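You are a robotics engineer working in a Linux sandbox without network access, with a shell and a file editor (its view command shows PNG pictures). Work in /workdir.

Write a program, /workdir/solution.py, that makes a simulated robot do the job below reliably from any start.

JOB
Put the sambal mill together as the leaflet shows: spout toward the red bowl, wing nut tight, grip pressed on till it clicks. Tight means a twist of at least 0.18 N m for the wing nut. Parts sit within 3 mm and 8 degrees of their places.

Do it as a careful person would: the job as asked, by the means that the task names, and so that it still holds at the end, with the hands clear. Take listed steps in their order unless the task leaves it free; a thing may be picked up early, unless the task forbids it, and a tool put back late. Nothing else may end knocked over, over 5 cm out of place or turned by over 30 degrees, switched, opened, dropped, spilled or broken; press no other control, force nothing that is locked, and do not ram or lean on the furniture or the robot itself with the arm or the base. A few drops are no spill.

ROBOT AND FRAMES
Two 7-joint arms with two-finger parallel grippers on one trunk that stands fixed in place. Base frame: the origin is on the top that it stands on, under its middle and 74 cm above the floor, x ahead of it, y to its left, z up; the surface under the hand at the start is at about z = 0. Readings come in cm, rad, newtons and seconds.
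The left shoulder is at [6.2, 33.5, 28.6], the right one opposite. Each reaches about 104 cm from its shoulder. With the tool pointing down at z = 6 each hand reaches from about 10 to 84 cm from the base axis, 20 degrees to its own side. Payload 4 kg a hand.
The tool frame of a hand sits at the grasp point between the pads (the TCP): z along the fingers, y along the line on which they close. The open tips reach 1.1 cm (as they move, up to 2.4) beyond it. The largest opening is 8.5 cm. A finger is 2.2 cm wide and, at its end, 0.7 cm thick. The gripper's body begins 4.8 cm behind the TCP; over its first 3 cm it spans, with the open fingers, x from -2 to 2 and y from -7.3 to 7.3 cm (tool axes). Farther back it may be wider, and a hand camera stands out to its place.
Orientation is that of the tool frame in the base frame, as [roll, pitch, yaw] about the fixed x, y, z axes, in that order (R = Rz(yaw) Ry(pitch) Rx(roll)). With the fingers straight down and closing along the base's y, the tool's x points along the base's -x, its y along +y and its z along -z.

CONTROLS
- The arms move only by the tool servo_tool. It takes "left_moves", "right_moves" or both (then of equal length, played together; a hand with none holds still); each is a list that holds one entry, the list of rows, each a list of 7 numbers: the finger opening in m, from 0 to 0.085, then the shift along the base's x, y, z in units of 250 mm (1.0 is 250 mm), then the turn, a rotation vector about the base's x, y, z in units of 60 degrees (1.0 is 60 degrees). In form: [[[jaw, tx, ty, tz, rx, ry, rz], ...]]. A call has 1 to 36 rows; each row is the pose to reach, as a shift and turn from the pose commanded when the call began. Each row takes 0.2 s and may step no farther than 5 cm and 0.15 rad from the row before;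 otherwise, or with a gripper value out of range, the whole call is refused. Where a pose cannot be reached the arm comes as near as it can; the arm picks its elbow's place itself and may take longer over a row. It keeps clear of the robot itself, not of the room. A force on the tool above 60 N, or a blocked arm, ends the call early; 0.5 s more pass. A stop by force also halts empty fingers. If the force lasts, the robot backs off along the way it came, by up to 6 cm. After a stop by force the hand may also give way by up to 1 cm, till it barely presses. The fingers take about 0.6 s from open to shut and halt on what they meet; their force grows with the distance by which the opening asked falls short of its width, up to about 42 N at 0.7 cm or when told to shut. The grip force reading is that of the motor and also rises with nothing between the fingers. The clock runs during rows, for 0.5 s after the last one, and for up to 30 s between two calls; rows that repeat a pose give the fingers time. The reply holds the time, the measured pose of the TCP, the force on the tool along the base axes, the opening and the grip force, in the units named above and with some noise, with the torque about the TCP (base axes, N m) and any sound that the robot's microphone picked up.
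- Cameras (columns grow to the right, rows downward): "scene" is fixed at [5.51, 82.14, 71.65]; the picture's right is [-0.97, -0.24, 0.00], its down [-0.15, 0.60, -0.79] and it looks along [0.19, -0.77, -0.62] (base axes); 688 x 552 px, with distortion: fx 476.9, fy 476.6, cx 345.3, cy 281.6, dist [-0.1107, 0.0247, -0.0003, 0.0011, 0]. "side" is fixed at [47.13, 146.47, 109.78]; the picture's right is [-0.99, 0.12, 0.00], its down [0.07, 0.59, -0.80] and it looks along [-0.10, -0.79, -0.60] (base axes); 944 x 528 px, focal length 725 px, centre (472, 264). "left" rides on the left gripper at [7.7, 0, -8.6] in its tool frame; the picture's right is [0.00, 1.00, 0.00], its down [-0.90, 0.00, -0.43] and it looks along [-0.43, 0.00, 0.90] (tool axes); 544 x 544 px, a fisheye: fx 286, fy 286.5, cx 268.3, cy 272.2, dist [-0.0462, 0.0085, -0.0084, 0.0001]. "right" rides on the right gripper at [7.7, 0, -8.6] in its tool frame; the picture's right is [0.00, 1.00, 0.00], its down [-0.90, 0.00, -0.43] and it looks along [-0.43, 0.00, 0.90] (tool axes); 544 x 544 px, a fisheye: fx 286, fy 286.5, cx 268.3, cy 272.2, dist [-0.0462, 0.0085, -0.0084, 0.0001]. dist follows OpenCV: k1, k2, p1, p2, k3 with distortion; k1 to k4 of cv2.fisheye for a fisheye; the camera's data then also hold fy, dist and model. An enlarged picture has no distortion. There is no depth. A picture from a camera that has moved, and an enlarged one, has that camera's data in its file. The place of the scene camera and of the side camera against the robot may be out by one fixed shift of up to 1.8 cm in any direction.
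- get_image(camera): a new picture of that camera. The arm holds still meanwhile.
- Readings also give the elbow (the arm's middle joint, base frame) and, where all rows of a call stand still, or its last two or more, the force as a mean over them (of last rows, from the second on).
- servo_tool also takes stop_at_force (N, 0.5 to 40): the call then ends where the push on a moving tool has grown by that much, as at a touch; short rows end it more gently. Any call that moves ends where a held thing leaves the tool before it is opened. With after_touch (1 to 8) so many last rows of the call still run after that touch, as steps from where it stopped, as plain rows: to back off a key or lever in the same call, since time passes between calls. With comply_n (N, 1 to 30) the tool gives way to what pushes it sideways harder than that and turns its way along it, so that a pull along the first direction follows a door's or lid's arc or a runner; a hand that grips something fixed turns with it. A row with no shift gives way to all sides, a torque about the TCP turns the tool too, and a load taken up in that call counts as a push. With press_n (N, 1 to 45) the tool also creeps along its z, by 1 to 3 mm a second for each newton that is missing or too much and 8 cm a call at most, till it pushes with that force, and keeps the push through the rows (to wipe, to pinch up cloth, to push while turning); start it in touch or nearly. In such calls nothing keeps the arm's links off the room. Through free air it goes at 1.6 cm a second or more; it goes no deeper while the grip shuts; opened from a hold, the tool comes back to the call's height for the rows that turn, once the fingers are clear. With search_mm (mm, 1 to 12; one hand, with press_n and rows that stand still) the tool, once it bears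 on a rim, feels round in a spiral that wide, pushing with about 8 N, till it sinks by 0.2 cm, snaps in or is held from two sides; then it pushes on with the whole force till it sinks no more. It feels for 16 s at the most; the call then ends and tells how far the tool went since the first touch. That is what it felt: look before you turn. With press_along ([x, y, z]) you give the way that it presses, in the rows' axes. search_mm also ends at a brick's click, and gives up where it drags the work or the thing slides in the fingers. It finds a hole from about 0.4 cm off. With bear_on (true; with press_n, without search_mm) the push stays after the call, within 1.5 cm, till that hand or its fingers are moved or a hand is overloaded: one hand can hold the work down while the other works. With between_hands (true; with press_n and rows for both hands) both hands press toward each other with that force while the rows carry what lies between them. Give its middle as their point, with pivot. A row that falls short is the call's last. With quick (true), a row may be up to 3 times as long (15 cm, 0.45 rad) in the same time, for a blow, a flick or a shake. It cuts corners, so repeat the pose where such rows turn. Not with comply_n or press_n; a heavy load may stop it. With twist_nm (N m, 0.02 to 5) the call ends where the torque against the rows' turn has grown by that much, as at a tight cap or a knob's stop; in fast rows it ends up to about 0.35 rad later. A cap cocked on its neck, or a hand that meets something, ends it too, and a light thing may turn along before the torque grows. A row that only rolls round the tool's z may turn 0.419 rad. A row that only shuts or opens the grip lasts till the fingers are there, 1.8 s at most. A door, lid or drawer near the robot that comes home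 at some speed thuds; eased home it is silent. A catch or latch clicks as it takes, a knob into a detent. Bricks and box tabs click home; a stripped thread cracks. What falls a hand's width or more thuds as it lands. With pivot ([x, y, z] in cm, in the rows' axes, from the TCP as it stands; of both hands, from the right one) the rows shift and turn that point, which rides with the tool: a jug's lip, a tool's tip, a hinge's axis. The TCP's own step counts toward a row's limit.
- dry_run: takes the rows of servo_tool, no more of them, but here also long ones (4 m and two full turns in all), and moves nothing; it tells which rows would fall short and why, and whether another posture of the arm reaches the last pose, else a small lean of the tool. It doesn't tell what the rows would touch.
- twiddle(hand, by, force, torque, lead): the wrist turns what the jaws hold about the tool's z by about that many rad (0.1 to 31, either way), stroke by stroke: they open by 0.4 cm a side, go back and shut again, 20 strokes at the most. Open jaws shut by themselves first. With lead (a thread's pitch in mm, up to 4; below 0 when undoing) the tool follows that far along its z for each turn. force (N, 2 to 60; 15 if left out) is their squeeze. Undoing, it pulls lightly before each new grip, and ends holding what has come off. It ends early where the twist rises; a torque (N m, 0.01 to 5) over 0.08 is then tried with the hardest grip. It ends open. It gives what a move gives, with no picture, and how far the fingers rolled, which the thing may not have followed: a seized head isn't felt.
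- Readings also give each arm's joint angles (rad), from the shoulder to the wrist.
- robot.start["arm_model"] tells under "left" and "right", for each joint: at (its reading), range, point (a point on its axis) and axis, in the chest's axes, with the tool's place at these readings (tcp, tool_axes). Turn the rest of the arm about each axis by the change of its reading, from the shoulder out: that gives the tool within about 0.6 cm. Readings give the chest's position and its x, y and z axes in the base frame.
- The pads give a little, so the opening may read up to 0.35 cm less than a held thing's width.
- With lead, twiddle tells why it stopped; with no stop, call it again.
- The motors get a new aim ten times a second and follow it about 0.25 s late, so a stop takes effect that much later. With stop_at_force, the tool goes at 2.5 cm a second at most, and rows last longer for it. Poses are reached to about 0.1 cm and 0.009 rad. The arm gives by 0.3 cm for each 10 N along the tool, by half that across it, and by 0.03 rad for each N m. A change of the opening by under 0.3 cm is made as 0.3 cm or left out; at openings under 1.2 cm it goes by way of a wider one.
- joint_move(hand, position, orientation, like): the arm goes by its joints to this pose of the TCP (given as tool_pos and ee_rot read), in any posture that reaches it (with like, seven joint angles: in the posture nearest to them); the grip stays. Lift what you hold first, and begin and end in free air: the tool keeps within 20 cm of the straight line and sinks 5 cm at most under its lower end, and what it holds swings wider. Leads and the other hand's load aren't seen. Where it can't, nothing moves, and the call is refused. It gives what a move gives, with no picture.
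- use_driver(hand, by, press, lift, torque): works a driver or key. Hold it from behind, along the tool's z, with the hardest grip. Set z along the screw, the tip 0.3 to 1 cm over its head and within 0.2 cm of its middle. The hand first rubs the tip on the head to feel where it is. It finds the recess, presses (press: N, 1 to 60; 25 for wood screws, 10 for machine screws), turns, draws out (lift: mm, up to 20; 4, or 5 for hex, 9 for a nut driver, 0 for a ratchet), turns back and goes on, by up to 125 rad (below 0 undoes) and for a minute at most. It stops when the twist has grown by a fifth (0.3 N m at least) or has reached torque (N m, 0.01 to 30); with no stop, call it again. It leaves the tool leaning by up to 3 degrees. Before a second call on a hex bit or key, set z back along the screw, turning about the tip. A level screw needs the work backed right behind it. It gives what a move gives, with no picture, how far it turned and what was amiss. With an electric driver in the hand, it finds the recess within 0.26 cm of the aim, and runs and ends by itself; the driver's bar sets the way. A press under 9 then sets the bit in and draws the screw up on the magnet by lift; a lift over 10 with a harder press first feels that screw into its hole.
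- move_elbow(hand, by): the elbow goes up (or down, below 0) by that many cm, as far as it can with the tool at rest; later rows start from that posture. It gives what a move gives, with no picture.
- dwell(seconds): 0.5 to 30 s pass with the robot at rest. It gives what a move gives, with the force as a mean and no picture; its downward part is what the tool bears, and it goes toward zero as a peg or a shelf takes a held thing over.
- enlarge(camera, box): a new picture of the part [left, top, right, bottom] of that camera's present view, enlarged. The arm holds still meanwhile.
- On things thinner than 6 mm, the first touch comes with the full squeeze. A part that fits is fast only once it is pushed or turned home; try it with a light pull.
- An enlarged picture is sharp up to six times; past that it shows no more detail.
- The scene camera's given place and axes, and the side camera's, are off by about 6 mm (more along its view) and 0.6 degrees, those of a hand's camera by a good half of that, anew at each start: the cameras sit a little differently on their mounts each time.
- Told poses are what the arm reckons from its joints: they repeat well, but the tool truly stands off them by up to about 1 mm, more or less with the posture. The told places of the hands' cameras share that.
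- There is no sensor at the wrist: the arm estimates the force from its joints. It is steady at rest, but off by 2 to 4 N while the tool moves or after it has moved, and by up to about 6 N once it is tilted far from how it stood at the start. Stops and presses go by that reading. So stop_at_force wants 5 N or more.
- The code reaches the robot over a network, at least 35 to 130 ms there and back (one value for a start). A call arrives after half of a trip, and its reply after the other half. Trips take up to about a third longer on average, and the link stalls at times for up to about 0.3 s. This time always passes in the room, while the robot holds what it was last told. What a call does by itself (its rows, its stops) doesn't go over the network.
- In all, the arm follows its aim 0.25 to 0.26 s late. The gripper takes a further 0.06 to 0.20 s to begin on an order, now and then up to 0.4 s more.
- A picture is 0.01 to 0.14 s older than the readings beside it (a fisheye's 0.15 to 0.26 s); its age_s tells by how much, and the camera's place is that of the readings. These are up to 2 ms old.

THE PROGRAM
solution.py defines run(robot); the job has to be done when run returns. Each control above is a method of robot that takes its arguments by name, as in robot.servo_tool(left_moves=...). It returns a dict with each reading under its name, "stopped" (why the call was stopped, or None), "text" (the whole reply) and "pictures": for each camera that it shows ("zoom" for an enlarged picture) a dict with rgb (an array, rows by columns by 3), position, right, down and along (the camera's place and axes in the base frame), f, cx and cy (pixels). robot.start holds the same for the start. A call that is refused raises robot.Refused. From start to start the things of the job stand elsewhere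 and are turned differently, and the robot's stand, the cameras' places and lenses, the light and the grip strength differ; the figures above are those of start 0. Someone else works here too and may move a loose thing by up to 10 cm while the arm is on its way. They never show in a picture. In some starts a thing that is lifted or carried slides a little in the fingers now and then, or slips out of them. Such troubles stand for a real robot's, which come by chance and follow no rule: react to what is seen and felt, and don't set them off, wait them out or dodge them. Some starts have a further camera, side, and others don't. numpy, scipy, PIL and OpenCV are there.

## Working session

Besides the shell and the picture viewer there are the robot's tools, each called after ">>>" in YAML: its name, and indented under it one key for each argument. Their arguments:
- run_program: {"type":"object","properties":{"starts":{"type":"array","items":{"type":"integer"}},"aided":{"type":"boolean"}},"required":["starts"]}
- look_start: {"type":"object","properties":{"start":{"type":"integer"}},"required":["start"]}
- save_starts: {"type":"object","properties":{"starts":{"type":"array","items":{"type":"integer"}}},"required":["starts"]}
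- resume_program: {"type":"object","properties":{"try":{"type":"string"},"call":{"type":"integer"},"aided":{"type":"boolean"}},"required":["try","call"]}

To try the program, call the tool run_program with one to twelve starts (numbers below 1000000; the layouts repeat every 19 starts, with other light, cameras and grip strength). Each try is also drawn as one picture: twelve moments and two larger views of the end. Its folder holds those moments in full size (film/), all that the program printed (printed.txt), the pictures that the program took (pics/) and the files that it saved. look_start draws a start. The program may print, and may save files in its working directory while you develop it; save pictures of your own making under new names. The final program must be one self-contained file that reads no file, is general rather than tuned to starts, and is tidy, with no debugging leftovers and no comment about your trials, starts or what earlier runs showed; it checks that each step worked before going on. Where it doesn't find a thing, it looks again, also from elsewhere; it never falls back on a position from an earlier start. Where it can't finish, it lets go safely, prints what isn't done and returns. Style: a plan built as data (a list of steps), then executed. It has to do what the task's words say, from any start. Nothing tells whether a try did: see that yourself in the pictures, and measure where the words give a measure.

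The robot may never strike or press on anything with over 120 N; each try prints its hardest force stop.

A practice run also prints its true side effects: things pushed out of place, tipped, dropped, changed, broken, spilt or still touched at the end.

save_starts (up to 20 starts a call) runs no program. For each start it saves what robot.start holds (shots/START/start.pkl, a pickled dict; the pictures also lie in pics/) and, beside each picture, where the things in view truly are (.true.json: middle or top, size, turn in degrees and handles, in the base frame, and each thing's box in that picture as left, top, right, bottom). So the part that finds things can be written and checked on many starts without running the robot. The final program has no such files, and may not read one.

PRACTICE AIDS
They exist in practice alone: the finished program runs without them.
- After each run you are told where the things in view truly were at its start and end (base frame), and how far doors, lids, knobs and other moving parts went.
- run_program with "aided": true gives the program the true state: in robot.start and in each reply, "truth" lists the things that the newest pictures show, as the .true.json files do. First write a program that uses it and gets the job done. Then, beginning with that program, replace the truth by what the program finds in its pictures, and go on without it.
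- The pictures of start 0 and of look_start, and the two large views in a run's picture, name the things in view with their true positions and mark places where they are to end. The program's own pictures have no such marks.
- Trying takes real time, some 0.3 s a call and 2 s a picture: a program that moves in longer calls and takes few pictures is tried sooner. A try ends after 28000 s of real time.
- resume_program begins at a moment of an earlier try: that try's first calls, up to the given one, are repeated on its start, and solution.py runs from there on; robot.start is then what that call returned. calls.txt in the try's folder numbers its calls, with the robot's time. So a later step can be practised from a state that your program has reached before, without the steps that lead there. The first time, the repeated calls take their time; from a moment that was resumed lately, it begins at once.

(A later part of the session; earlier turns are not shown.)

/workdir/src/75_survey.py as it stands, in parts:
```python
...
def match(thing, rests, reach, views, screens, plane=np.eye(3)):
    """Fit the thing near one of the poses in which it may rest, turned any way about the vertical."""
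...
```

```bash
cd /workdir; cat dev/hook.py dev/h_log.py dev/mk.sh dev/rep.py dev/t_fall.py dev/ed.py; cat dev/offline.py dev/common.py
```

```text
# ---- dev hook: logging, overlays, truth
import pickle, time, traceback, base64, zlib
LOG=open('log.txt','w'); DEV=dict(n=0,T={},pic=0,cell=None)
def log(*a): print(*a,file=LOG,flush=True)
def fmt(d): return f'{d[:3]} {(d[3:]/DEG).round(1)}'
_call=Hand.call
def call(h,control,**k):
    try: r=_call(h,control,**k)
    except Trouble as e: log('  REFUSED',e); raise
    DEV['n']+=1
    snd=[l.strip() for l in r['text'].split('\n') if 'heard' in l]
    opt={a:(np.round(b,1).tolist() if a!='hand' else '') for a,b in k.items() if a in('press_n','stop_at_force','twist_nm','search_mm')}
    if control!='dwell' or h.part:
        log(f'[{DEV["n"]} {r["clock"]:.0f}s] {h.side[0]} {control[:5]}',opt or '',h.pose[:3,3],('z=%.2f'%h.load[2,3]) if h.part else '','F',h.read('wrist_force').round(1),'Mz',h.read('moment')[2],'w',h.width,h.stopped or '',*snd)
    if 'search_mm' in k: log('     ',r['text'].split('\n')[0][:300])
    if snd: print(f'[{DEV["n"]}]',*snd)
    return r
Hand.call=call
_view=Hand.view
def view(h,p): return _view(h,p)
class Spy:
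    def __init__(s,r): s._r=r; s.start=r.start; s.Refused=r.Refused; DEV['T'].update({t['name']:t for t in r.start.get('truth') or []})
    def __getattr__(s,n):
        f=getattr(s._r,n)
        def g(**k):
            x=f(**k)
            if n in('get_image','enlarge'): DEV['n']+=1
            for t in x.get('truth') or []:
                o=DEV['T'].get(t['name']); c=DEV['cell']
                if o and c and np.linalg.norm(np.subtract(o['centre'],t['centre']))>0.5 and not any(h.part and h.part.name==t['name'] for h in c.hands): log('  TRUTH moved',t['name'],o['centre'],'->',t['centre'],t.get('yaw'))
                DEV['T'][t['name']]=t
            return x
        return g
def dump(tag,views,items,screens=(),fixes=None):
    ims=[]
    for v in views[:3]:
        im=np.clip((v.rgb/255.)**.7*255,0,255).astype(np.uint8).copy()
        for k,(sh,pose) in enumerate(items):
            pts,_=visible_edges(sh,pose,v,max(0.05,9*v.pixel_size(pose[:3,3])),[(t,p) for t,p in list(items)+list(screens) if t is not sh])
            if len(pts):
                for u in v.project(apply(pose,pts),fixes[list(dict.fromkeys(w.lens for w in views)).index(v.lens)] if fixes else None): cv2.circle(im,(int(u[0]*16),int(u[1]*16)),18,((255,255,0),(0,255,255))[k>0],-1,cv2.LINE_AA,4)
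        ims.append(cv2.resize(im,(600,600),interpolation=cv2.INTER_AREA))
    cv2.imwrite(f'ov{DEV["n"]:03d}_{tag}.jpg',np.hstack(ims)[...,::-1],[1,80])
NAMES={id(t.shape):t.name for t in PARTS+TUBS+[MILL,BOWL,PEG_BOARD,LEAFLET]}
_refine=refine
def refine(shape,pose,views,doubt=FLAT,slack=.25,screens=(),camera_doubt=(0,)*6,anchor=None):
    import sys
    f=_refine(shape,pose,views,doubt,slack,screens,camera_doubt,anchor); who=sys._getframe(1).f_code.co_name; name=NAMES.get(id(shape),'?')
    if who in('sight','fitted','follow_base','calibrate','inspect','confirm'):
        log(f'    fit {who} {name}',fmt(difference(pose,f.pose)),'sup %.2f'%f.support,*([x[:3,3] for x in f.fixes] if any(camera_doubt) else []))
        if who!='calibrate' and (who!='sight' or f.support<.6): dump(who+'_'+name.split()[-1],views,[(shape,f.pose)]+([anchor] if anchor else []),screens,f.fixes)
    return f
def save_state(c,tag):
    st=dict(n=DEV['n'],places={t.name:p for t,p in c.places.items()},mounted=[t.name for t in c.mounted],fix=[h.lens.fix for h in c.hands],jaw=[h.jaw for h in c.hands],
      held=[(h.part.name if h.part else None,h.held,h.span) for h in c.hands],T=DEV['T'],start={k:(v if k!='pictures' else {s:{**p,'rgb':p['rgb'][:,:,:0]} for s,p in v.items() if s in('left','right')}) for k,v in c.robot.start.items() if k in('pictures','arm_model','chest position','chest axes')})
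    open(f'state_{tag}.txt','w').write(base64.b64encode(zlib.compress(pickle.dumps(st))).decode()); log('STATE',tag,DEV['n'])
def truth_find(c,part):
    if part not in c.places:
        c.hands[0].look(); c.hands[1].look(); c.robot.get_image(camera='scene'); t=DEV['T'][part.name]; log('  FIND',t); c.places[part]=true_pose(t)
        if t.get('tilt',0)>20: print('DROPPED',t); raise SystemExit
def wrap_steps():
    for k,s in enumerate(PLAN):
        def act(c,seat,f=s.action,s=s,k=k):
            DEV['cell']=c; log('==',s.what,'cpu',round(time.process_time()))
            try: f(c,seat)
            except Trouble as e: log('  TROUBLE',e); raise
            if seat: log('  TRUTH',{a:b for a,b in DEV['T'].get(seat.part.name,{}).items() if a in('centre','foot_top_z','yaw','tilt')})
            save_state(c,k)
        s.action=act
def snap(h):
    h.other.look(apply(h.load,h.part.outline()*1.5)); T=DEV['T']; t=T.get(h.part.name)
    if t: log('   snap',t['foot_top_z'],t['yaw'],'crank',T['crank']['foot_top_z'],T['crank']['yaw'],'washer',T['nylon washer']['foot_top_z'],T['nylon washer']['yaw'])
def dev_tight(c,h):
    log('   TIGHT z',h.load[2,3].round(2))
    if not DEV.get('over'): return
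    y0=yaw_of(h.pose); out=[]; n0=None
    for k in range(22):
        m=np.mean([c.robot.dwell(seconds=.5)[h.side+'_moment'][2] for _ in range(5)])
        h.other.look(apply(h.load,NUT.outline()*1.5)); n=DEV['T']['wing nut']['yaw']; n0=n if n0 is None else n0
        out.append('%.0f/%.0f:%.2f'%(wrap(y0-yaw_of(h.pose))/DEG,wrap(n0-n,360),m))
        if any('crack' in s for s in h.sounds) or abs(m)>1.3: break
        stroke(h,(1 if k<8 else 3)/180,3)
    log('OVER',' '.join(out),h.sounds)
_match=match
def match(thing,rests,reach,views,screens,plane=np.eye(3)):
    f=_match(thing,rests,reach,views,screens,plane); DEV.setdefault('m',[]).append((thing,f,views)); return f
_identify=identify
def identify(c,wanted,patch,fallen):
    DEV['m']=[]; old=dict(c.places); t0=time.process_time(); _identify(c,wanted,patch,fallen)
    new=[t for t in c.places if c.places[t] is not old.get(t)]; out=[]
    for t in new:
        tt=DEV['T'].get({'chilli tub':'sealed chilli tub','shallot tub':'sealed shallot tub','red bowl':'sambal bowl'}.get(t.name,t.name)); p=c.places[t]
        if tt and tt['tilt']<5:
            tp=true_pose(tt); e=np.linalg.norm((p-tp)[:3,3]); ey=abs(wrap(yaw_of(p)-yaw_of(tp)-(t in TUBS)*np.pi/2,t.period))/DEG if t.period>2 else 0
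            out.append(f'{t.name} err {e:.2f},{ey:.0f}'+' BAD'*bool(e>.5 or ey>6))
        else: out.append(f'{t.name} {p[:3,3]} tilt {tilt_of(p)/DEG:.0f} {tt and (tt["centre"],tt["tilt"])}')
    log(' IDENT',wanted.name,patch.mean(axis=0)[:2].round(0),len(patch),'|',*[f'{t.name.split()[0][:5]}{f.support*100:.0f}' for t,f,_ in DEV['m']],'|',*out,f'{time.process_time()-t0:.0f}s')
    if DEV['m']:
        t,f,v=max([m for m in DEV['m'] if m[0] in new] or DEV['m'],key=lambda m:m[1].support); dump('ident_'+t.name.split()[-1],v,[(t.shape,f.pose)])
wrap_steps()
_run=run
def run(robot):
    try: _run(Spy(robot))
    except SystemExit: pass
#!/bin/bash
cd /workdir; cat src/*.py dev/common.py dev/hook.py "$@" > solution.py; python -c "import ast;ast.parse(open('solution.py').read())"
import sys,glob,re
for d in sorted(glob.glob(f'/workdir/runs/{sys.argv[1]}_*'),key=lambda s:int(s.split('start')[1])):
    n=int(d.split('start')[1]); L=open(d+'/log.txt').read().split('\n')
    print(f'-- {n} (layout {n%19})',[l.split('cpu')[-1] for l in L if l.startswith('==')][-1:])
    for l in L:
        if re.search('TROUBLE|BAD|REFUSED|heard: (?!snap)|tilt [1-9]',l) or ('TRUTH moved' in l and len(sys.argv)>2): print('   ',l.strip()[:190])
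exec(open('/workdir/dev/offline.py').read())
rng=np.random.default_rng(int(sys.argv[1]))
seats=[s.seat for s in PLAN if s.action in (slide_on,start_nut)]
for n in map(int,sys.argv[1:]):
    cell=Cell(FakeRobot(n)); fill_from_truth(cell,truth_of(n))
    for s in seats:
        p=s.part; post=cell.places[s.post]
        goals=np.array([cell.places[s.base]@s.place@frame((0,0,s.drop),yaw=a) for a in (AROUND if s.swing else p.turns())]); rise=post[2,3]+s.top+3-goals[0][2,3]
        for tip in p.falls:
            t0=time.time(); sp=free_spots(cell,p,cell.places[MILL][:3,3]+rng.normal(0,15,3)*(1,1,0),[p.resting(*tip)]); cell.places[p]=sp[rng.integers(len(sp))]; out=[]
            for _ in range(4):
                tr=plan_transfer(cell,p,p.holds,goals,rise,list(cell.mounted),s.swing)
                if tr: out.append('MILL'); break
                for rests in ways_to_rest(p,cell.places[p]):
                    spots=free_spots(cell,p,cell.places[p][:3,3],rests); tr=plan_transfer(cell,p,[*p.holds,*p.spare_holds],spots,5.,[])
                    if tr: break
                if not tr: out.append('STUCK'); break
                g=spots[rate_puts(cell,tr.hand,p,tr.hold,spots,5.,[])[1].argmax()]; tl=tilt_of(g)/DEG; out.append(f'{tl:.0f}(w{tr.hold.width},{np.arccos(np.clip(-tr.hold.tool[2,2],-1,1))/DEG:.0f})')
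                cell.places[p]=g if tl>50 else frame(g[:3,3]*(1,1,0),yaw_of(g))
            print(n,p.name,tip,*out,f'{time.time()-t0:.0f}s',flush=True)
        cell.places[p]=goals[0]; cell.mounted.append(p)
def ed(name,*pairs):
    import glob
    p,=glob.glob(f'/workdir/src/{name}*') if not name.endswith('.py') else ['/workdir/'+name]; s=open(p).read()
    for old,new in zip(pairs[::2],pairs[1::2]):
        if isinstance(old,tuple):
            a=s.index(old[0]); b=s.index(old[1],a+1) if old[1] else len(s); s=s[:a]+new+s[b:]
        else:
            assert s.count(old)==1,(name,s.count(old),old); s=s.replace(old,new)
    open(p,'w').write(s)
import glob,json,sys
for f in sorted(glob.glob('/workdir/src/*.py')): exec(open(f).read())
exec(open('/workdir/dev/common.py').read())
class FakeRobot:
    class Refused(Exception): pass
    def __init__(s,n): s.start=pickle.load(open(f'/workdir/shots/{n}/start.pkl','rb'))
def truth_of(n):
    T={}
    for f in glob.glob(f'/workdir/shots/{n}/pics/*.true.json'):
        for t in json.load(open(f))['things']: T[t['name']]=t
    T.update(pickle.load(open(f'/workdir/surv/{n%19}.pkl','rb'))['truth'])
    return T
import base64,zlib
def load_state(run,k):
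    st=pickle.loads(zlib.decompress(base64.b64decode(open(f'/workdir/runs/{run}/state_{k}.txt').read()))); n=int(run.split('start')[1])
    r=FakeRobot(n%19); r.start.update({k:v for k,v in st['start'].items() if k!='pictures'}); c=Cell(r); fill_from_truth(c,truth_of(n%19)); by={t.name:t for t in PARTS+[MILL,BOWL,PEG_BOARD]}
    c.places={by[k]:v for k,v in st['places'].items()}; c.mounted=[by[k] for k in st['mounted']]
    def swing(h,j,tool=None):
        t=h.arm.posture(j)[2]; h.readings.update({f'{h.side}_joint angles':j,f'{h.side}_tool_pos':t[:3,3],f'{h.side}_ee_rot':Rotation.from_matrix(t[:3,:3]).as_euler('xyz')})
    Hand.swing=swing
    return c
def survey_set(n):
    d=pickle.load(open(f'/workdir/surv/{n}.pkl','rb')); c=Cell(FakeRobot(n)); views=[]
    for h,f in zip(c.hands,d['fix']): h.lens.fix=f
    for data,right,bl in d['views']:
        v=View(data,c.hands[int(right)].lens,8.5); v.blockers=bl; views.append(v)
    return c,views,d
import pickle, time
np.set_printoptions(precision=2,suppress=True,linewidth=170)
def true_pose(t):
    y=t['yaw']*DEG; c=np.array([*t['centre'][:2],t['foot_top_z'][0]]); d=np.array([np.cos(y),np.sin(y),0])
    if t['name']=='spouted pan': return frame(c+1.73*d,y+np.pi)
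    if t['name']=='crank': return frame(c-4.8*d,y)
    return frame(c,y)
def fill_from_truth(cell,T):
    b=T['sambal bowl']; yaw=(b['yaw']-180)*DEG
    mill=frame((*b['centre'][:2],0),yaw)@frame((0,-11.5,0)); cell.places[MILL]=mill; cell.places[BOWL]=frame((*b['centre'][:2],0))
    for p in PARTS:
        if p.name in T: cell.places[p]=true_pose(T[p.name])
    if SPACER in cell.places and WASHER in cell.places:
        a,b=cell.places[SPACER][:3,3],cell.places[WASHER][:3,3]; cell.places[PEG_BOARD]=frame((a+b)/2*(1,1,0),np.arctan2(*(b-a)[1::-1]))
    cell.fixtures+=[wall(apply(mill,(45.,0,0)),-mill[:3,0]),wall(apply(mill,(0,-80.,0)),mill[:3,1])]+[box(mill@frame((16,y,0)),(-11,-8,0),(11,8,8)) for y in(50,-50)]
    t=T['leaflet'] if 'leaflet' in T else None
    if not t: cell.fixtures+=room_round(mill,find_leaflet([h.view(cell.robot.start['pictures'][h.side]) for h in cell.hands],mill)); return
    t=t; s=np.array(t['size']); lf=frame(t['centre'],t['yaw']*DEG)
    cell.fixtures+=[box(lf,(-21,-9.65+k*4,-13.3),(21,9.65,-13.3+min(26.5,(k+1)*8))) for k in range(4)]
```

```bash
cd /workdir; cat dev/h_log.py; for s in 44 45 41; do echo "=== $s"; awk '/== wing nut tight/,/== grip on/' runs/022_start$s/log.txt | grep -v "dwell" | cut -c1-150 | tail -22; done
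```

```text
_match=match
def match(thing,rests,reach,views,screens,plane=np.eye(3)):
    f=_match(thing,rests,reach,views,screens,plane); DEV.setdefault('m',[]).append((thing,f,views)); return f
_identify=identify
def identify(c,wanted,patch,fallen):
    DEV['m']=[]; old=dict(c.places); t0=time.process_time(); _identify(c,wanted,patch,fallen)
    new=[t for t in c.places if c.places[t] is not old.get(t)]; out=[]
    for t in new:
        tt=DEV['T'].get({'chilli tub':'sealed chilli tub','shallot tub':'sealed shallot tub','red bowl':'sambal bowl'}.get(t.name,t.name)); p=c.places[t]
        if tt and tt['tilt']<5:
            tp=true_pose(tt); e=np.linalg.norm((p-tp)[:3,3]); ey=abs(wrap(yaw_of(p)-yaw_of(tp)-(t in TUBS)*np.pi/2,t.period))/DEG if t.period>2 else 0
            out.append(f'{t.name} err {e:.2f},{ey:.0f}'+' BAD'*bool(e>.5 or ey>6))
        else: out.append(f'{t.name} {p[:3,3]} tilt {tilt_of(p)/DEG:.0f} {tt and (tt["centre"],tt["tilt"])}')
    log(' IDENT',wanted.name,patch.mean(axis=0)[:2].round(0),len(patch),'|',*[f'{t.name.split()[0][:5]}{f.support*100:.0f}' for t,f,_ in DEV['m']],'|',*out,f'{time.process_time()-t0:.0f}s')
    if DEV['m']:
        t,f,v=max([m for m in DEV['m'] if m[0] in new] or DEV['m'],key=lambda m:m[1].support); dump('ident_'+t.name.split()[-1],v,[(t.shape,f.pose)])
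wrap_steps()
_run=run
def run(robot):
    try: _run(Spy(robot))
    except SystemExit: pass
=== 44
[491 1100s] l servo {'twist_nm': 0.3} [29.16  7.95 22.34] z=19.56 F [ 0.5 -0.2  1.2] Mz -0.03 w 1.79 stopped in row 6 (left hand): the torque grew by 
[492 1101s] l servo {'twist_nm': 0.3} [29.15  7.94 22.33] z=19.55 F [-0.3  0.6  1.3] Mz -0.13 w 1.79 stopped in row 3 (left hand): the torque grew by 
[493 1104s] l servo  [29.16  7.9  22.33] z=19.55 F [ 0.6 -0.6  1.2] Mz -0.02 w 1.84 
[500 1112s] l servo  [29.11  7.99 22.32] z=19.54 F [1.7 0.5 0.4] Mz -0.11 w 3.31 
[507 1119s] l servo  [29.11  7.99 22.31]  F [1.5 0.6 0.4] Mz -0.11 w 2.65 
[508 1121s] l servo  [29.2   7.93 31.38]  F [ 0.2 -1.3  1.3] Mz -0.21 w 2.65 
    fit inspect wing nut [-0.13  0.03 -0.1 ] [-0.3 -0.6 -2.2] sup 0.77
  TROUBLE the wing nut is not tight yet
== wing nut tight cpu 165
  TROUBLE neither hand can turn the wing nut
== wing nut tight cpu 165
  TROUBLE neither hand can turn the wing nut
== wing nut tight cpu 165
  TROUBLE neither hand can turn the wing nut
== wing nut tight cpu 165
  TROUBLE neither hand can turn the wing nut
== wing nut tight cpu 165
  TROUBLE neither hand can turn the wing nut
== wing nut tight cpu 166
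  TROUBLE neither hand can turn the wing nut
[511 1128s] l joint  [35.   46.59 42.61]  F [ 0.7 -1.1  1.5] Mz -0.19 w 2.65 
[512 1133s] r joint  [ 34.99 -46.51  42.6 ]  F [ 0.1 -0.7 -0.1] Mz -0.1 w 8.51 
=== 45
[389 914s] l servo {'twist_nm': 0.3} [29.06 22.93 22.26] z=19.55 F [-0.6  0.6 -0.9] Mz 0.23 w 1.71 stopped in row 4 (left hand): the torque grew by th
[390 917s] l servo {'twist_nm': 0.3} [29.08 22.92 22.27] z=19.56 F [-0.2  0.3 -1.7] Mz 0.43 w 1.77 stopped in row 6 (left hand): the torque grew by th
[391 920s] l servo  [29.03 22.95 22.26] z=19.55 F [-3.4 -2.2  1. ] Mz 0.59 w 1.8 
[398 928s] l servo  [29.11 22.98 22.26] z=19.55 F [-0.1 -0.3 -0.4] Mz 0.22 w 3.29 
[405 936s] l servo  [29.11 22.98 22.26]  F [ 0.  -0.3 -0.3] Mz 0.24 w 2.6 
[406 938s] l servo  [29.01 22.88 31.26]  F [ 0.3  0.4 -0.9] Mz 0.04 w 2.6 
    fit inspect wing nut [-0.06  0.12 -0.22] [-0.2  1.5  1.3] sup 0.78
  TROUBLE the wing nut is not tight yet
== wing nut tight cpu 170
  TROUBLE neither hand can turn the wing nut
== wing nut tight cpu 170
  TROUBLE neither hand can turn the wing nut
== wing nut tight cpu 170
  TROUBLE neither hand can turn the wing nut
== wing nut tight cpu 171
  TROUBLE neither hand can turn the wing nut
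== wing nut tight cpu 171
  TROUBLE neither hand can turn the wing nut
== wing nut tight cpu 171
  TROUBLE neither hand can turn the wing nut
[409 944s] l joint  [34.98 46.54 42.51]  F [-0.7 -0.5 -0.8] Mz 0.12 w 2.6 
[410 949s] r joint  [ 37.95 -32.98  42.6 ]  F [-0.9  1.9  0. ] Mz 0.06 w 8.53 
=== 41
[385 840s] r servo {'twist_nm': 0.3} [19.03 -2.04 22.4 ] z=19.69 F [ 0.3 -5.1  3.7] Mz -0.16 w 1.84 
[386 841s] r servo  [19.02 -2.05 22.39] z=19.68 F [0.1 0.8 1.8] Mz -0.17 w 5.53 
[387 846s] r servo  [19.01 -1.92 22.37] z=19.66 F [-1.1 -0.1  2.3] Mz -0.08 w 5.53 
[388 848s] r servo  [18.95 -1.95 22.38] z=19.67 F [-1.  -1.5  4.6] Mz -0.08 w 1.84 
[389 857s] r servo {'twist_nm': 0.3} [19.01 -2.02 22.33] z=19.62 F [ 0.9 -5.6  3.4] Mz 0.01 w 1.84 
[390 858s] r servo  [19.01 -2.03 22.32] z=19.61 F [-0.4 -0.3  1.4] Mz -0.01 w 5.53 
[391 864s] r servo  [18.99 -1.92 22.32] z=19.61 F [1.6 1.4 2.7] Mz -0.08 w 5.53 
[392 865s] r servo  [18.94 -1.94 22.33] z=19.62 F [1.3 0.6 3.3] Mz -0.09 w 1.84 
[393 874s] r servo {'twist_nm': 0.3} [19.02 -2.05 22.27] z=19.56 F [ 1.1 -3.4  3.8] Mz 0.07 w 1.84 
[394 876s] r servo  [19.02 -2.05 22.26] z=19.55 F [0.3 1.2 3.4] Mz -0.02 w 5.53 
[395 881s] r servo  [18.96 -1.89 22.19] z=19.48 F [1.  0.  3.4] Mz -0.07 w 5.53 
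[396 882s] r servo  [18.91 -1.93 22.19] z=19.48 F [-0.9 -1.6  2.4] Mz 0.0 w 1.84 
[397 886s] r servo {'twist_nm': 0.3} [19.02 -1.94 22.22] z=19.51 F [0.6 0.8 3.2] Mz -0.19 w 1.73 stopped in row 14 (right hand): the torque grew by th
[398 887s] r servo {'twist_nm': 0.3} [19.02 -1.93 22.22] z=19.51 F [1.2 1.4 1.2] Mz -0.14 w 1.73 stopped in row 3 (right hand): the torque grew by the
[399 890s] r servo  [19.   -1.98 22.22] z=19.51 F [-0.3 -2.7  4.3] Mz 0.39 w 1.8 
[406 898s] r servo  [19.   -1.98 22.21] z=19.50 F [-0.2 -1.2  0.4] Mz -0.07 w 3.28 
[413 906s] r servo  [19.03 -1.94 22.21]  F [0.1 0.5 2.1] Mz -0.05 w 2.56 
[414 908s] r servo  [19.08 -1.95 31.26]  F [-0.9  1.6  1.8] Mz -0.17 w 2.56 
    fit inspect wing nut [-0.02 -0.02 -0.07] [-0.6 -0.2 -1. ] sup 0.73
  TRUTH {'centre': [19.0, -2.0, 20.5], 'yaw': -111.0, 'tilt': 0, 'foot_top_z': [19.5, 21.6]}
STATE 9 416
== grip on the crank's pin cpu 128
```

```bash
cd /workdir; for s in 44 45 41 38 39 40 42 47 52; do echo "=== $s"; awk '/== wing nut tight/,/== grip on/' runs/022_start$s/log.txt | python3 -c "
import sys,re
out=[]
for l in sys.stdin:
    m=re.match(r'\[(\d+) \d+s\] (\w) (\w+) (\{.*\})?.*?(z=[\d.]+)? F .* Mz (\S+) w (\S+)(.*)',l)
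    if m:
        k='T' if m[4] else 'd' if m[3]=='dwell' else 's'
        out.append(f'{k}{m[6]}'+(f'[{m[5]} w{m[7]}]' if k=='T' else '')+('!'+re.sub(r'.*row (\d+).*grew by',r'r\1',m[8]) if m[8].strip() else ''))
print(' '.join(out[-34:]))
"; grep -h "bears" runs/022_start$s/printed.txt; done
```

```text
=== 44
s-0.08 s-0.04 T-0.09[z=19.68 w1.84] s-0.07 s-0.07 s-0.14 T-0.07[z=19.71 w1.84] s-0.11 s-0.02 s-0.13 T0.01[z=19.63 w1.79] s-0.09 s-0.02 s-0.06 T-0.03[z=19.56 w1.79]!r6 the amount asked; the commanded pose is now the measured one T-0.13[z=19.55 w1.79]!r3 the amount asked; the commanded pose is now the measured one s-0.02 d-0.15 d-0.03 d-0.26 d-0.11 d-0.08 d-0.05 s-0.11 d-0.1 d-0.1 d-0.1 d-0.11 d-0.12 d-0.1 s-0.11 s-0.21 s-0.19 s-0.1
The wing nut bears a twist of -0.01 N m.
=== 45
T0.22[z=19.66 w1.83] s0.2 s0.19 s0.13 T0.25[z=19.60 w1.83] s0.22 s0.31 s0.26 T0.15[z=19.55 w1.83] s0.12 s0.09 s0.13 T0.26[z=19.55 w1.71]!r7 the amount asked; the commanded pose is now the measured one T0.32[z=19.55 w1.71] T0.23[z=19.55 w1.71]!r4 the amount asked; the commanded pose is now the measured one T0.43[z=19.56 w1.77]!r6 the amount asked; the commanded pose is now the measured one s0.59 d0.44 d0.41 d0.42 d0.36 d0.35 d0.44 s0.22 d0.22 d0.23 d0.23 d0.23 d0.23 d0.23 s0.24 s0.04 s0.12 s0.06
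The wing nut bears a twist of 0.17 N m.
=== 41
T-0.09[z=19.72 w1.84] s-0.11 s-0.2 s-0.18 T-0.16[z=19.69 w1.84] s-0.17 s-0.08 s-0.08 T0.01[z=19.62 w1.84] s-0.01 s-0.08 s-0.09 T0.07[z=19.56 w1.84] s-0.02 s-0.07 s0.0 T-0.19[z=19.51 w1.73]!r14 the amount asked; the commanded pose is now the measured one T-0.14[z=19.51 w1.73]!r3 the amount asked; the commanded pose is now the measured one s0.39 d0.14 d0.11 d0.1 d0.17 d0.13 d0.14 s-0.07 d-0.07 d-0.07 d-0.07 d-0.07 d-0.07 d-0.07 s-0.05 s-0.17
The wing nut bears a twist of 0.20 N m.
=== 38
T-0.09[z=19.72 w1.84] s-0.1 s-0.08 s-0.07 T0.0[z=19.70 w1.84] s0.02 s-0.03 s-0.06 T-0.05[z=19.66 w1.73] s-0.04 s0.0 s-0.04 T0.06[z=19.58 w1.73] s0.03 s-0.02 s0.01 T-0.04[z=19.57 w1.8]!r14 the amount asked; the commanded pose is now the measured one T-0.12[z=19.57 w1.8]!r3 the amount asked; the commanded pose is now the measured one s0.36 d0.21 d0.28 d0.24 d0.21 d0.12 d0.17 s-0.09 d-0.09 d-0.09 d-0.09 d-0.09 d-0.09 d-0.09 s-0.09 s-0.09
The wing nut bears a twist of 0.29 N m.
=== 39
T-0.24[z=19.77 w1.72] s-0.26 s-0.06 s-0.07 T-0.21[z=19.70 w1.72] s-0.28 s-0.23 s-0.25 T-0.17[z=19.69 w1.72] s-0.2 s-0.15 s-0.15 T0.02[z=19.58 w1.72] s0.01 s-0.27 s-0.14 T-0.05[z=19.60 w1.76]!r14 the amount asked; the commanded pose is now the measured one T0.06[z=19.60 w1.8]!r4 the amount asked; the commanded pose is now the measured one s0.39 d0.27 d0.23 d0.19 d0.19 d0.14 d0.12 s-0.1 d-0.1 d-0.12 d-0.12 d-0.09 d-0.09 d-0.09 s-0.1 s-0.08
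The wing nut bears a twist of 0.29 N m.
=== 40
T-0.14[z=19.80 w1.82] s-0.1 s0.07 s0.12 T-0.01[z=19.73 w1.82] s-0.05 s-0.02 s-0.02 T0.09[z=19.68 w1.82] s0.05 s-0.07 s-0.01 T0.02[z=19.60 w1.82] s-0.07 s0.02 s0.06 T0.07[z=19.65 w1.71]!r13 the amount asked; the commanded pose is now the measured one T0.09[z=19.65 w1.75]!r3 the amount asked; the commanded pose is now the measured one s0.56 d0.4 d0.37 d0.25 d0.27 d0.22 d0.22 s0.01 d0.0 d0.0 d-0.01 d0.0 d0.0 d0.0 s0.0 s-0.14
The wing nut bears a twist of 0.29 N m.
=== 42
T-0.04[z=19.68 w1.84] s-0.06 s-0.07 s-0.07 T-0.06[z=19.63 w1.73] s-0.05 s-0.09 s-0.12 T-0.05[z=19.53 w1.73] s-0.08 s-0.09 s-0.03 T-0.01[z=19.48 w1.73] s-0.06 s0.02 s0.02 T0.03[z=19.49 w1.77]!r13 the amount asked; the commanded pose is now the measured one T0.01[z=19.50 w1.79]!r9 the amount asked; the commanded pose is now the measured one s0.52 d0.31 d0.26 d0.24 d0.22 d0.2 d0.19 s-0.02 d-0.03 d-0.02 d-0.03 d-0.02 d-0.03 d-0.03 s-0.03 s-0.03
The wing nut bears a twist of 0.26 N m.
=== 47
T-0.09[z=19.73 w1.84] s-0.14 s-0.08 s-0.13 T-0.12[z=19.70 w1.84] s-0.15 s-0.17 s-0.18 T-0.12[z=19.60 w1.84] s-0.15 s-0.12 s-0.1 T-0.16[z=19.56 w1.84] s-0.22 s-0.01 s0.0 T-0.13[z=19.54 w1.76]!r16 the amount asked; the commanded pose is now the measured one T-0.07[z=19.53 w1.76]!r3 the amount asked; the commanded pose is now the measured one s0.66 d0.46 d0.48 d0.4 d0.2 d0.19 d0.3 s-0.01 d-0.02 d-0.01 d-0.01 d-0.01 d-0.01 d-0.01 s-0.01 s-0.32
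The wing nut bears a twist of 0.35 N m.
=== 52
s-0.04 T0.22[z=19.74 w1.73] s0.07 s0.13 s0.01 T0.05[z=19.68 w1.73]!r16 the amount asked; the commanded pose is now the measured one T0.26[z=19.68 w1.73] T0.32[z=19.66 w1.73] s0.3 s0.07 s0.08 T0.08[z=19.61 w1.73] s0.11 s0.2 s0.11 s0.23 T0.07[z=19.57 w1.8]!r26 the amount asked; the commanded pose is now the measured one T0.25[z=19.57 w1.8]!r3 the amount asked; the commanded pose is now the measured one s0.64 d0.57 d0.56 d0.52 d0.47 d0.47 d0.37 s0.11 d0.11 d0.12 d0.11 d0.12 d0.11 d0.11 s0.11 s0.11
The wing nut bears a twist of 0.38 N m.
```

```bash
cd /workdir; grep -h "OVER" runs/*/log.txt | cut -c1-420 | head; ls runs | tr '\n' ' '; ls runs/022_start44; grep -i -E "nut|thread|twist" runs/022_start44/*.txt -l
```

```text
OVER 0/0:0.24 0/0:0.25 1/1:0.18 2/2:0.29 3/3:0.34 4/4:0.36 5/5:0.33 6/6:0.27 7/7:0.35 10/9:0.36 13/12:0.57 16/15:0.33 19/18:0.34 22/21:0.32 25/23:0.48 28/26:0.62 31/29:0.60 33/32:0.55 36/35:0.56 39/37:0.74 42/40:0.73 45/43:0.85 []
OVER 0/0:0.12 0/1:0.12 1/2:0.16 3/3:0.16 3/4:0.17 4/5:0.21 5/6:0.15 6/7:0.07 7/8:0.18 10/10:0.23 13/13:0.29 16/15:0.32 19/18:0.34 22/21:0.36 25/24:0.37 28/26:0.33 31/30:0.50 34/32:0.50 36/35:0.46 40/38:0.57 43/41:0.49 45/44:0.64 []
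OVER 0/0:0.15 0/1:0.20 1/2:0.22 2/3:0.23 3/3:0.23 4/4:0.19 5/5:0.18 6/6:0.20 7/7:0.21 10/10:0.24 13/12:0.24 16/15:0.32 19/18:0.36 22/21:0.40 25/24:0.37 28/27:0.46 31/30:0.43 34/33:0.40 37/35:0.46 40/38:0.52 43/41:0.55 45/44:0.61 []
OVER 0/0:-0.03 0/1:0.02 1/1:0.04 2/2:0.04 3/3:0.06 4/4:0.14 5/5:0.12 6/6:0.19 7/7:0.16 10/9:0.21 13/12:0.18 16/15:0.19 19/18:0.27 22/21:0.22 25/23:0.29 28/26:0.25 31/29:0.31 34/32:0.37 36/35:0.32 39/37:0.43 43/41:0.42 45/43:0.60 []
OVER 0/0:0.26 1/1:0.26 1/2:0.25 3/3:0.27 3/3:0.20 5/4:0.32 6/5:0.29 7/6:0.20 8/6:0.27 10/8:0.39 13/11:0.39 16/14:0.49 19/16:0.49 22/19:0.54 25/22:0.55 28/25:0.56 31/28:0.58 34/31:0.57 36/33:0.56 39/36:0.62 42/39:0.57 45/42:0.66 []
002_start1 003_start1 004_start1 005_start0 006_start0 007_start0 007_start9 008_start1 008_start10 008_start2 008_start3 008_start4 008_start5 008_start6 008_start7 008_start8 009_start11 009_start12 009_start13 009_start14 009_start15 009_start16 009_start17 009_start18 010_start0 011_start0 012_start0 013_start0 014_start0 015_start0 016_start0 017_start0 017_start14 017_start2 017_start3 017_start7 018_start0 018_start14 018_start3 018_start7 019_start20 019_start22 019_start24 019_start25 019_start26 019_start28 019_start31 019_start35 020_start22 020_start24 020_start26 020_start28 020_start31 020_start35 021_start0 021_start13 021_start14 021_start17 021_start9 022_start38 022_start39 022_start40 022_start41 022_start42 022_start44 022_start45 022_start47 022_start51 022_start52 calls.txt
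film
film.png
log.txt
ov034_ident_tub.jpg
ov035_ident_tub.jpg
ov039_ident_bowl.jpg
ov043_ident_spacer.jpg
ov047_ident_crank.jpg
ov048_ident_grip.jpg
ov052_ident_pan.jpg
ov056_ident_hopper.jpg
ov060_ident_burr.jpg
ov064_ident_burr.jpg
ov068_ident_nut.jpg
ov122_sight_pan.jpg
ov129_ident_pan.jpg
ov154_fitted_pan.jpg
ov157_fitted_pan.jpg
ov163_fitted_pan.jpg
ov167_inspect_pan.jpg
ov190_fitted_burr.jpg
ov193_fitted_burr.jpg
ov200_fitted_burr.jpg
ov204_inspect_burr.jpg
ov225_fitted_spacer.jpg
ov228_fitted_spacer.jpg
ov233_fitted_spacer.jpg
ov237_inspect_spacer.jpg
ov259_fitted_burr.jpg
ov262_fitted_burr.jpg
ov267_fitted_burr.jpg
ov271_inspect_burr.jpg
ov292_fitted_hopper.jpg
ov295_fitted_hopper.jpg
ov302_fitted_hopper.jpg
ov306_inspect_hopper.jpg
ov346_follow_base_burr.jpg
ov348_fitted_crank.jpg
ov351_fitted_crank.jpg
ov357_fitted_crank.jpg
ov361_inspect_crank.jpg
ov385_fitted_washer.jpg
ov388_fitted_washer.jpg
ov392_fitted_washer.jpg
ov396_inspect_washer.jpg
ov436_fitted_nut.jpg
ov439_fitted_nut.jpg
ov510_inspect_nut.jpg
pics
printed.txt
solution.py
state_0.txt
state_1.txt
state_2.txt
state_3.txt
state_4.txt
state_5.txt
state_6.txt
state_7.txt
state_8.txt
runs/022_start44/log.txt
runs/022_start44/printed.txt
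runs/022_start44/state_0.txt
```

```bash
cd /workdir; cat dev/t_nut.py | head -30; sed -n '485,495p' runs/022_start44/calls.txt | cut -c1-200
cat > dev/x_over.py <<'EOF'
import numpy as np, re
def run(robot):
    s=robot.start; side='left' if s['left_width']<2.2 else 'right'; other='right' if side=='left' else 'left'
    out=[]; n0=None; tot=0
    for k in range(30):
        rows=[[0.008,0,0,0,0,0,-5/60*(i+1)/4] for i in range(4)]
        r=robot.servo_tool(**{side+'_moves':[rows]}); tot+=5
        d=[robot.dwell(seconds=.5) for _ in range(4)]
        p=robot.enlarge(camera=side,box=[220,260,320,360])
        t=[x for x in p.get('truth') or [] if x['name']=='wing nut']
        snd=re.findall('heard: (.*)',r['text']+''.join(x['text'] for x in d))
        out.append('%d/%s:%.2f,%.2f w%.2f %s%s'%(tot,t and t[0]['yaw'],r[side+'_moment'][2],np.mean([x[side+'_moment'][2] for x in d]),r[side+'_width'],snd or '',r['stopped'] or ''))
        if snd: break
    robot.servo_tool(**{side+'_moves':[[[0.05,0,0,0,0,0,0]]*3]})
    print(' | '.join(out), 'open',robot.dwell(seconds=.5)[side+'_moment'])
EOF
cp dev/x_over.py solution.py
```

```text
exec(open('/workdir/dev/offline.py').read())
TN={'chilli tub':'sealed chilli tub','shallot tub':'sealed shallot tub','red bowl':'sambal bowl'}
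for n in map(int,sys.argv[1:]):
    c,views,d=survey_set(n); T=truth_of(n); mill=d['mill']; table=table_round(mill,1.5); places={MILL:mill,LEAFLET:d['leaflet']}
    for o in TRUNK+room_round(mill,d['leaflet'])+LEAFLET.obstacles(d['leaflet'])+[h.arm.column for h in c.hands]: table&=o(FLOOR_PLAN+UP)>.5
    for th in [*TUBS,BOWL,PEG_BOARD,CRANK,GRIP,PAN,HOPPER,UPPER_BURR,LOWER_BURR,SPACER,WASHER]:
        t=T.get(TN.get(th.name,th.name))
        if t: places[th]=true_pose(t)@frame(yaw=(th in TUBS)*np.pi/2)
    out=[]
    for vs in (views[:8],views):
      for thr in (.02,.03,.04):
        NUT.colour=(*SPECK[:2],(thr,9)); ps=patches(vs,NUT,table,places); e=[np.linalg.norm(p.mean(axis=0)[:2]-T['wing nut']['centre'][:2]) for p in ps]
        k=int(np.argmin(e)) if e else -1; out.append(f'{k if e and e[k]<2.5 else "-"}/{len(ps)}')
      out.append('|')
    print(n,*out,flush=True)
485 1079.3 s servo_tool
486 1080.8 s servo_tool
487 1089.8 s servo_tool
488 1091.6 s servo_tool
489 1096.5 s servo_tool
490 1097.9 s servo_tool
491 1099.9 s servo_tool
492 1101.1 s servo_tool
493 1104.0 s servo_tool
494 1105.1 s dwell
495 1106.1 s dwell
```

>>> resume_program:
  try: "022_start44"
  call: 492
  aided: true

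```text
start 44: the program ran to its end; ended at 1274 s after 182 calls; force stops 0; side effects: mill nut is still touched; picture: runs/023_start44/film.png
truly, at the start (base frame, cm): spouted pan middle [35.0, 40.6, 1.2], turned 150.0 degrees; lower burr middle [5.6, 20.5, 1.5], turned -98.0 degrees; brass spacer middle [16.5, -6.2, 1.9], turned -58.0 degrees; upper burr middle [40.3, 2.4, 4.7], turned -147.0 degrees; hopper middle [42.4, -19.4, 2.9], turned -69.0 degrees; crank middle [21.4, 5.3, 1.5], turned -88.0 degrees; nylon washer middle [19.5, -11.0, 2.1], turned -58.0 degrees; wing nut middle [15.9, 44.4, 1.0], turned -154.0 degrees; crank grip middle [16.0, 12.4, 2.9], turned 17.0 degrees; sambal bowl middle [29.0, 19.5, 2.1], turned 180.0 degrees; leaflet middle [60.9, 10.3, 13.3], turned -89.0 degrees
truly, at the end (base frame, cm): spouted pan middle [28.9, 9.9, 6.7], turned -89.0 degrees; lower burr middle [29.0, 8.0, 7.4], turned -90.0 degrees; brass spacer middle [31.1, 4.8, 6.8], turned -167.0 degrees; upper burr middle [25.7, -38.3, 2.0], turned -25.0 degrees; hopper middle [28.9, 7.3, 12.7], turned -28.0 degrees; crank middle [28.9, 3.6, 12.9], turned -92.0 degrees; nylon washer middle [29.0, 8.0, 18.5], turned 179.0 degrees; wing nut middle [29.0, 8.0, 20.5], turned -167.0 degrees; crank grip middle [16.0, 12.4, 2.9], turned 17.0 degrees; sambal bowl middle [29.0, 19.5, 2.1], turned 180.0 degrees; peg board middle [18.0, -8.6, 1.0], turned -58.0 degrees; leaflet middle [60.9, 10.3, 13.3], turned -89.0 degrees; sealed chilli tub middle [45.0, -42.0, 4.0], turned -90.0 degrees
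5/-167.0:0.53,0.48 w1.79  | 10/-167.0:1.06,1.04 w1.89  | 15/-167.0:1.84,1.78 w2.07  | 20/-167.0:2.33,2.29 w2.37  | 25/-167.0:2.64,2.59 w2.65  | 30/-167.0:3.25,3.22 w2.92  | 35/-167.0:1.17,1.09 w3.31  | 40/-167.0:1.06,1.04 w3.45  | 45/-167.0:1.14,0.98 w3.56  | 50/-167.0:0.79,0.75 w2.76  | 55/-167.0:0.57,0.52 w2.83  | 60/-167.0:0.26,0.24 w2.83  | 65/-166.0:0.07,0.04 w1.63  | 70/-167.0:0.07,0.04 w1.61  | 75/-167.0:0.27,0.23 w1.52  | 80/-167.0:-0.23,-0.21 w1.03  | 85/-167.0:-0.04,-0.07 w1.08  | 90/-167.0:0.19,0.12 w0.99  | 95/-167.0:-0.18,-0.19 w0.81 stopped in row 4 (left hand): the held thing left the tool; the commanded pose is now the measured one | 100/-167.0:-0.06,-0.08 w0.76  | 105/-167.0:-0.03,-0.04 w0.81  | 110/-167.0:0.10,0.09 w0.81  | 115/-167.0:-0.04,-0.04 w0.81  | 120/-167.0:0.10,0.10 w0.81  | 125/-167.0:0.18,0.18 w0.81  | 130/-167.0:0.25,0.25 w0.81  | 135/-167.0:0.24,0.24 w0.81  | 140/-167.0:0.25,0.25 w0.81  | 145/-167.0:0.26,0.25 w0.76  | 150/-167.0:0.29,0.29 w0.76  open [0.12, 0.22, -0.18]
```

```bash
cd /workdir; grep -H -B2 -A3 "thud" runs/0[01]*/log.txt runs/02[012]*/log.txt 2>/dev/null | grep -v "fit " | sed 's/runs.//; s/.log.txt//' | cut -c1-215 | head -80
```

```text
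010_start0-[147 238s] down to 19.5: 19.48 [30.08  3.08 21.4 ] F [0.7 1.6 3. ] M [-0.2  -0.24  0.35] w 2.11 
010_start0-[148 240s] down to 9.35: 19.47 [30.08  3.06 21.39] F [-0.3  1.2  1.4] M [-0.14 -0.15  0.06] w 2.11 stopped in row 2 (left hand): the force on the tool changed by as much as was asked; the commanded pose n
010_start0:[149 241s] opened [30.08  3.06 21.38] F [0.1 1.1 1.2] M [-0.14 -0.17  0.05] w 3.0  heard: thud
010_start0-  seated [-0.04  0.06 -0.16] [ 0.42  0.13 -0.  ] 0.95 TRUTH {'name': 'brass spacer', 'centre': [29.0, 3.0, 8.8], 'size': [2.3, 2.3, 0.6], 'yaw': 15.0, 'tilt': 0, 'foot_top_z': [8.5, 9.1]}
--
019_start24-[235 446s] l servo  [ 32.6  -16.58   4.65] z=2.09 F [ 0.3 -0.1 -2.3] Mz -0.33 w 1.6 
019_start24-[236 448s] l servo  [ 32.5  -16.56  11.58] z=9.02 F [ 1.1 -0.1 -2.1] Mz -0.12 w 1.6 
019_start24:[237 450s] l joint  [ 30.76 -14.46  17.01] z=14.45 F [-0.2 -0.8 -0.7] Mz -0.17 w 0.52 stopped (left hand): the held thing left the tool; the commanded pose is now the measured one heard: thud
019_start24-  TROUBLE the left arm was stopped: stopped (left hand): the held thing left the tool; the commanded pose is now the measured one
019_start24-[238 452s] l servo  [ 30.75 -14.46  16.88]  F [ 0.4 -0.9 -0.4] Mz -0.04 w 2.44 
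019_start24-== crank on the upper burr's hexagon cpu 68
--
020_start28-[97 210s] l servo  [50.46 52.26 11.69] z=8.98 F [ 0.8 -1.1 -4.3] Mz -0.04 w 5.48 
020_start28-[98 217s] l joint  [38.7  65.54 26.26] z=23.74 F [ 1.4  1.  -4.1] Mz -0.07 w 5.48 
020_start28:[99 219s] l joint  [41.47 43.12 25.12] z=22.41 F [ 0.   0.5 -0.9] Mz 0.0 w 4.52 stopped (left hand): the held thing left the tool; the commanded pose is now the measured one heard: thud
020_start28-  TROUBLE the left arm was stopped: stopped (left hand): the held thing left the tool; the commanded pose is now the measured one
020_start28-[100 220s] l servo  [41.47 43.45 25.08]  F [-0.4 -0.7  0.1] Mz -0.18 w 6.32 
020_start28-== lower burr on the boss cpu 33
--
022_start51-[465 1014s] r servo  [10.83  8.39 14.32] z=9.03 F [-2.9 -0.5 -0.4] Mz -0.13 w 2.88 
022_start51-[466 1016s] r joint  [10.91  8.33 21.3 ] z=16.01 F [-4.8 -1.1  0.7] Mz -0.02 w 2.88 
022_start51:[467 1019s] r joint  [22.83  0.7  25.56] z=20.27 F [-3.2 -0.6 -0.7] Mz -0.06 w 2.02 stopped (right hand): the held thing left the tool; the commanded pose is now the measured one heard: thud
022_start51-  TROUBLE the right arm was stopped: stopped (right hand): the held thing left the tool; the commanded pose is now the measured one
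022_start51-  TRUTH moved crank grip [11.2, 1.5, 1.6] -> [10.8, 0.5, 1.4] -130.0
022_start51-[468 1020s] r servo  [22.74  0.78 25.46]  F [-2.9 -1.2 -0.7] Mz -0.01 w 3.82 
```

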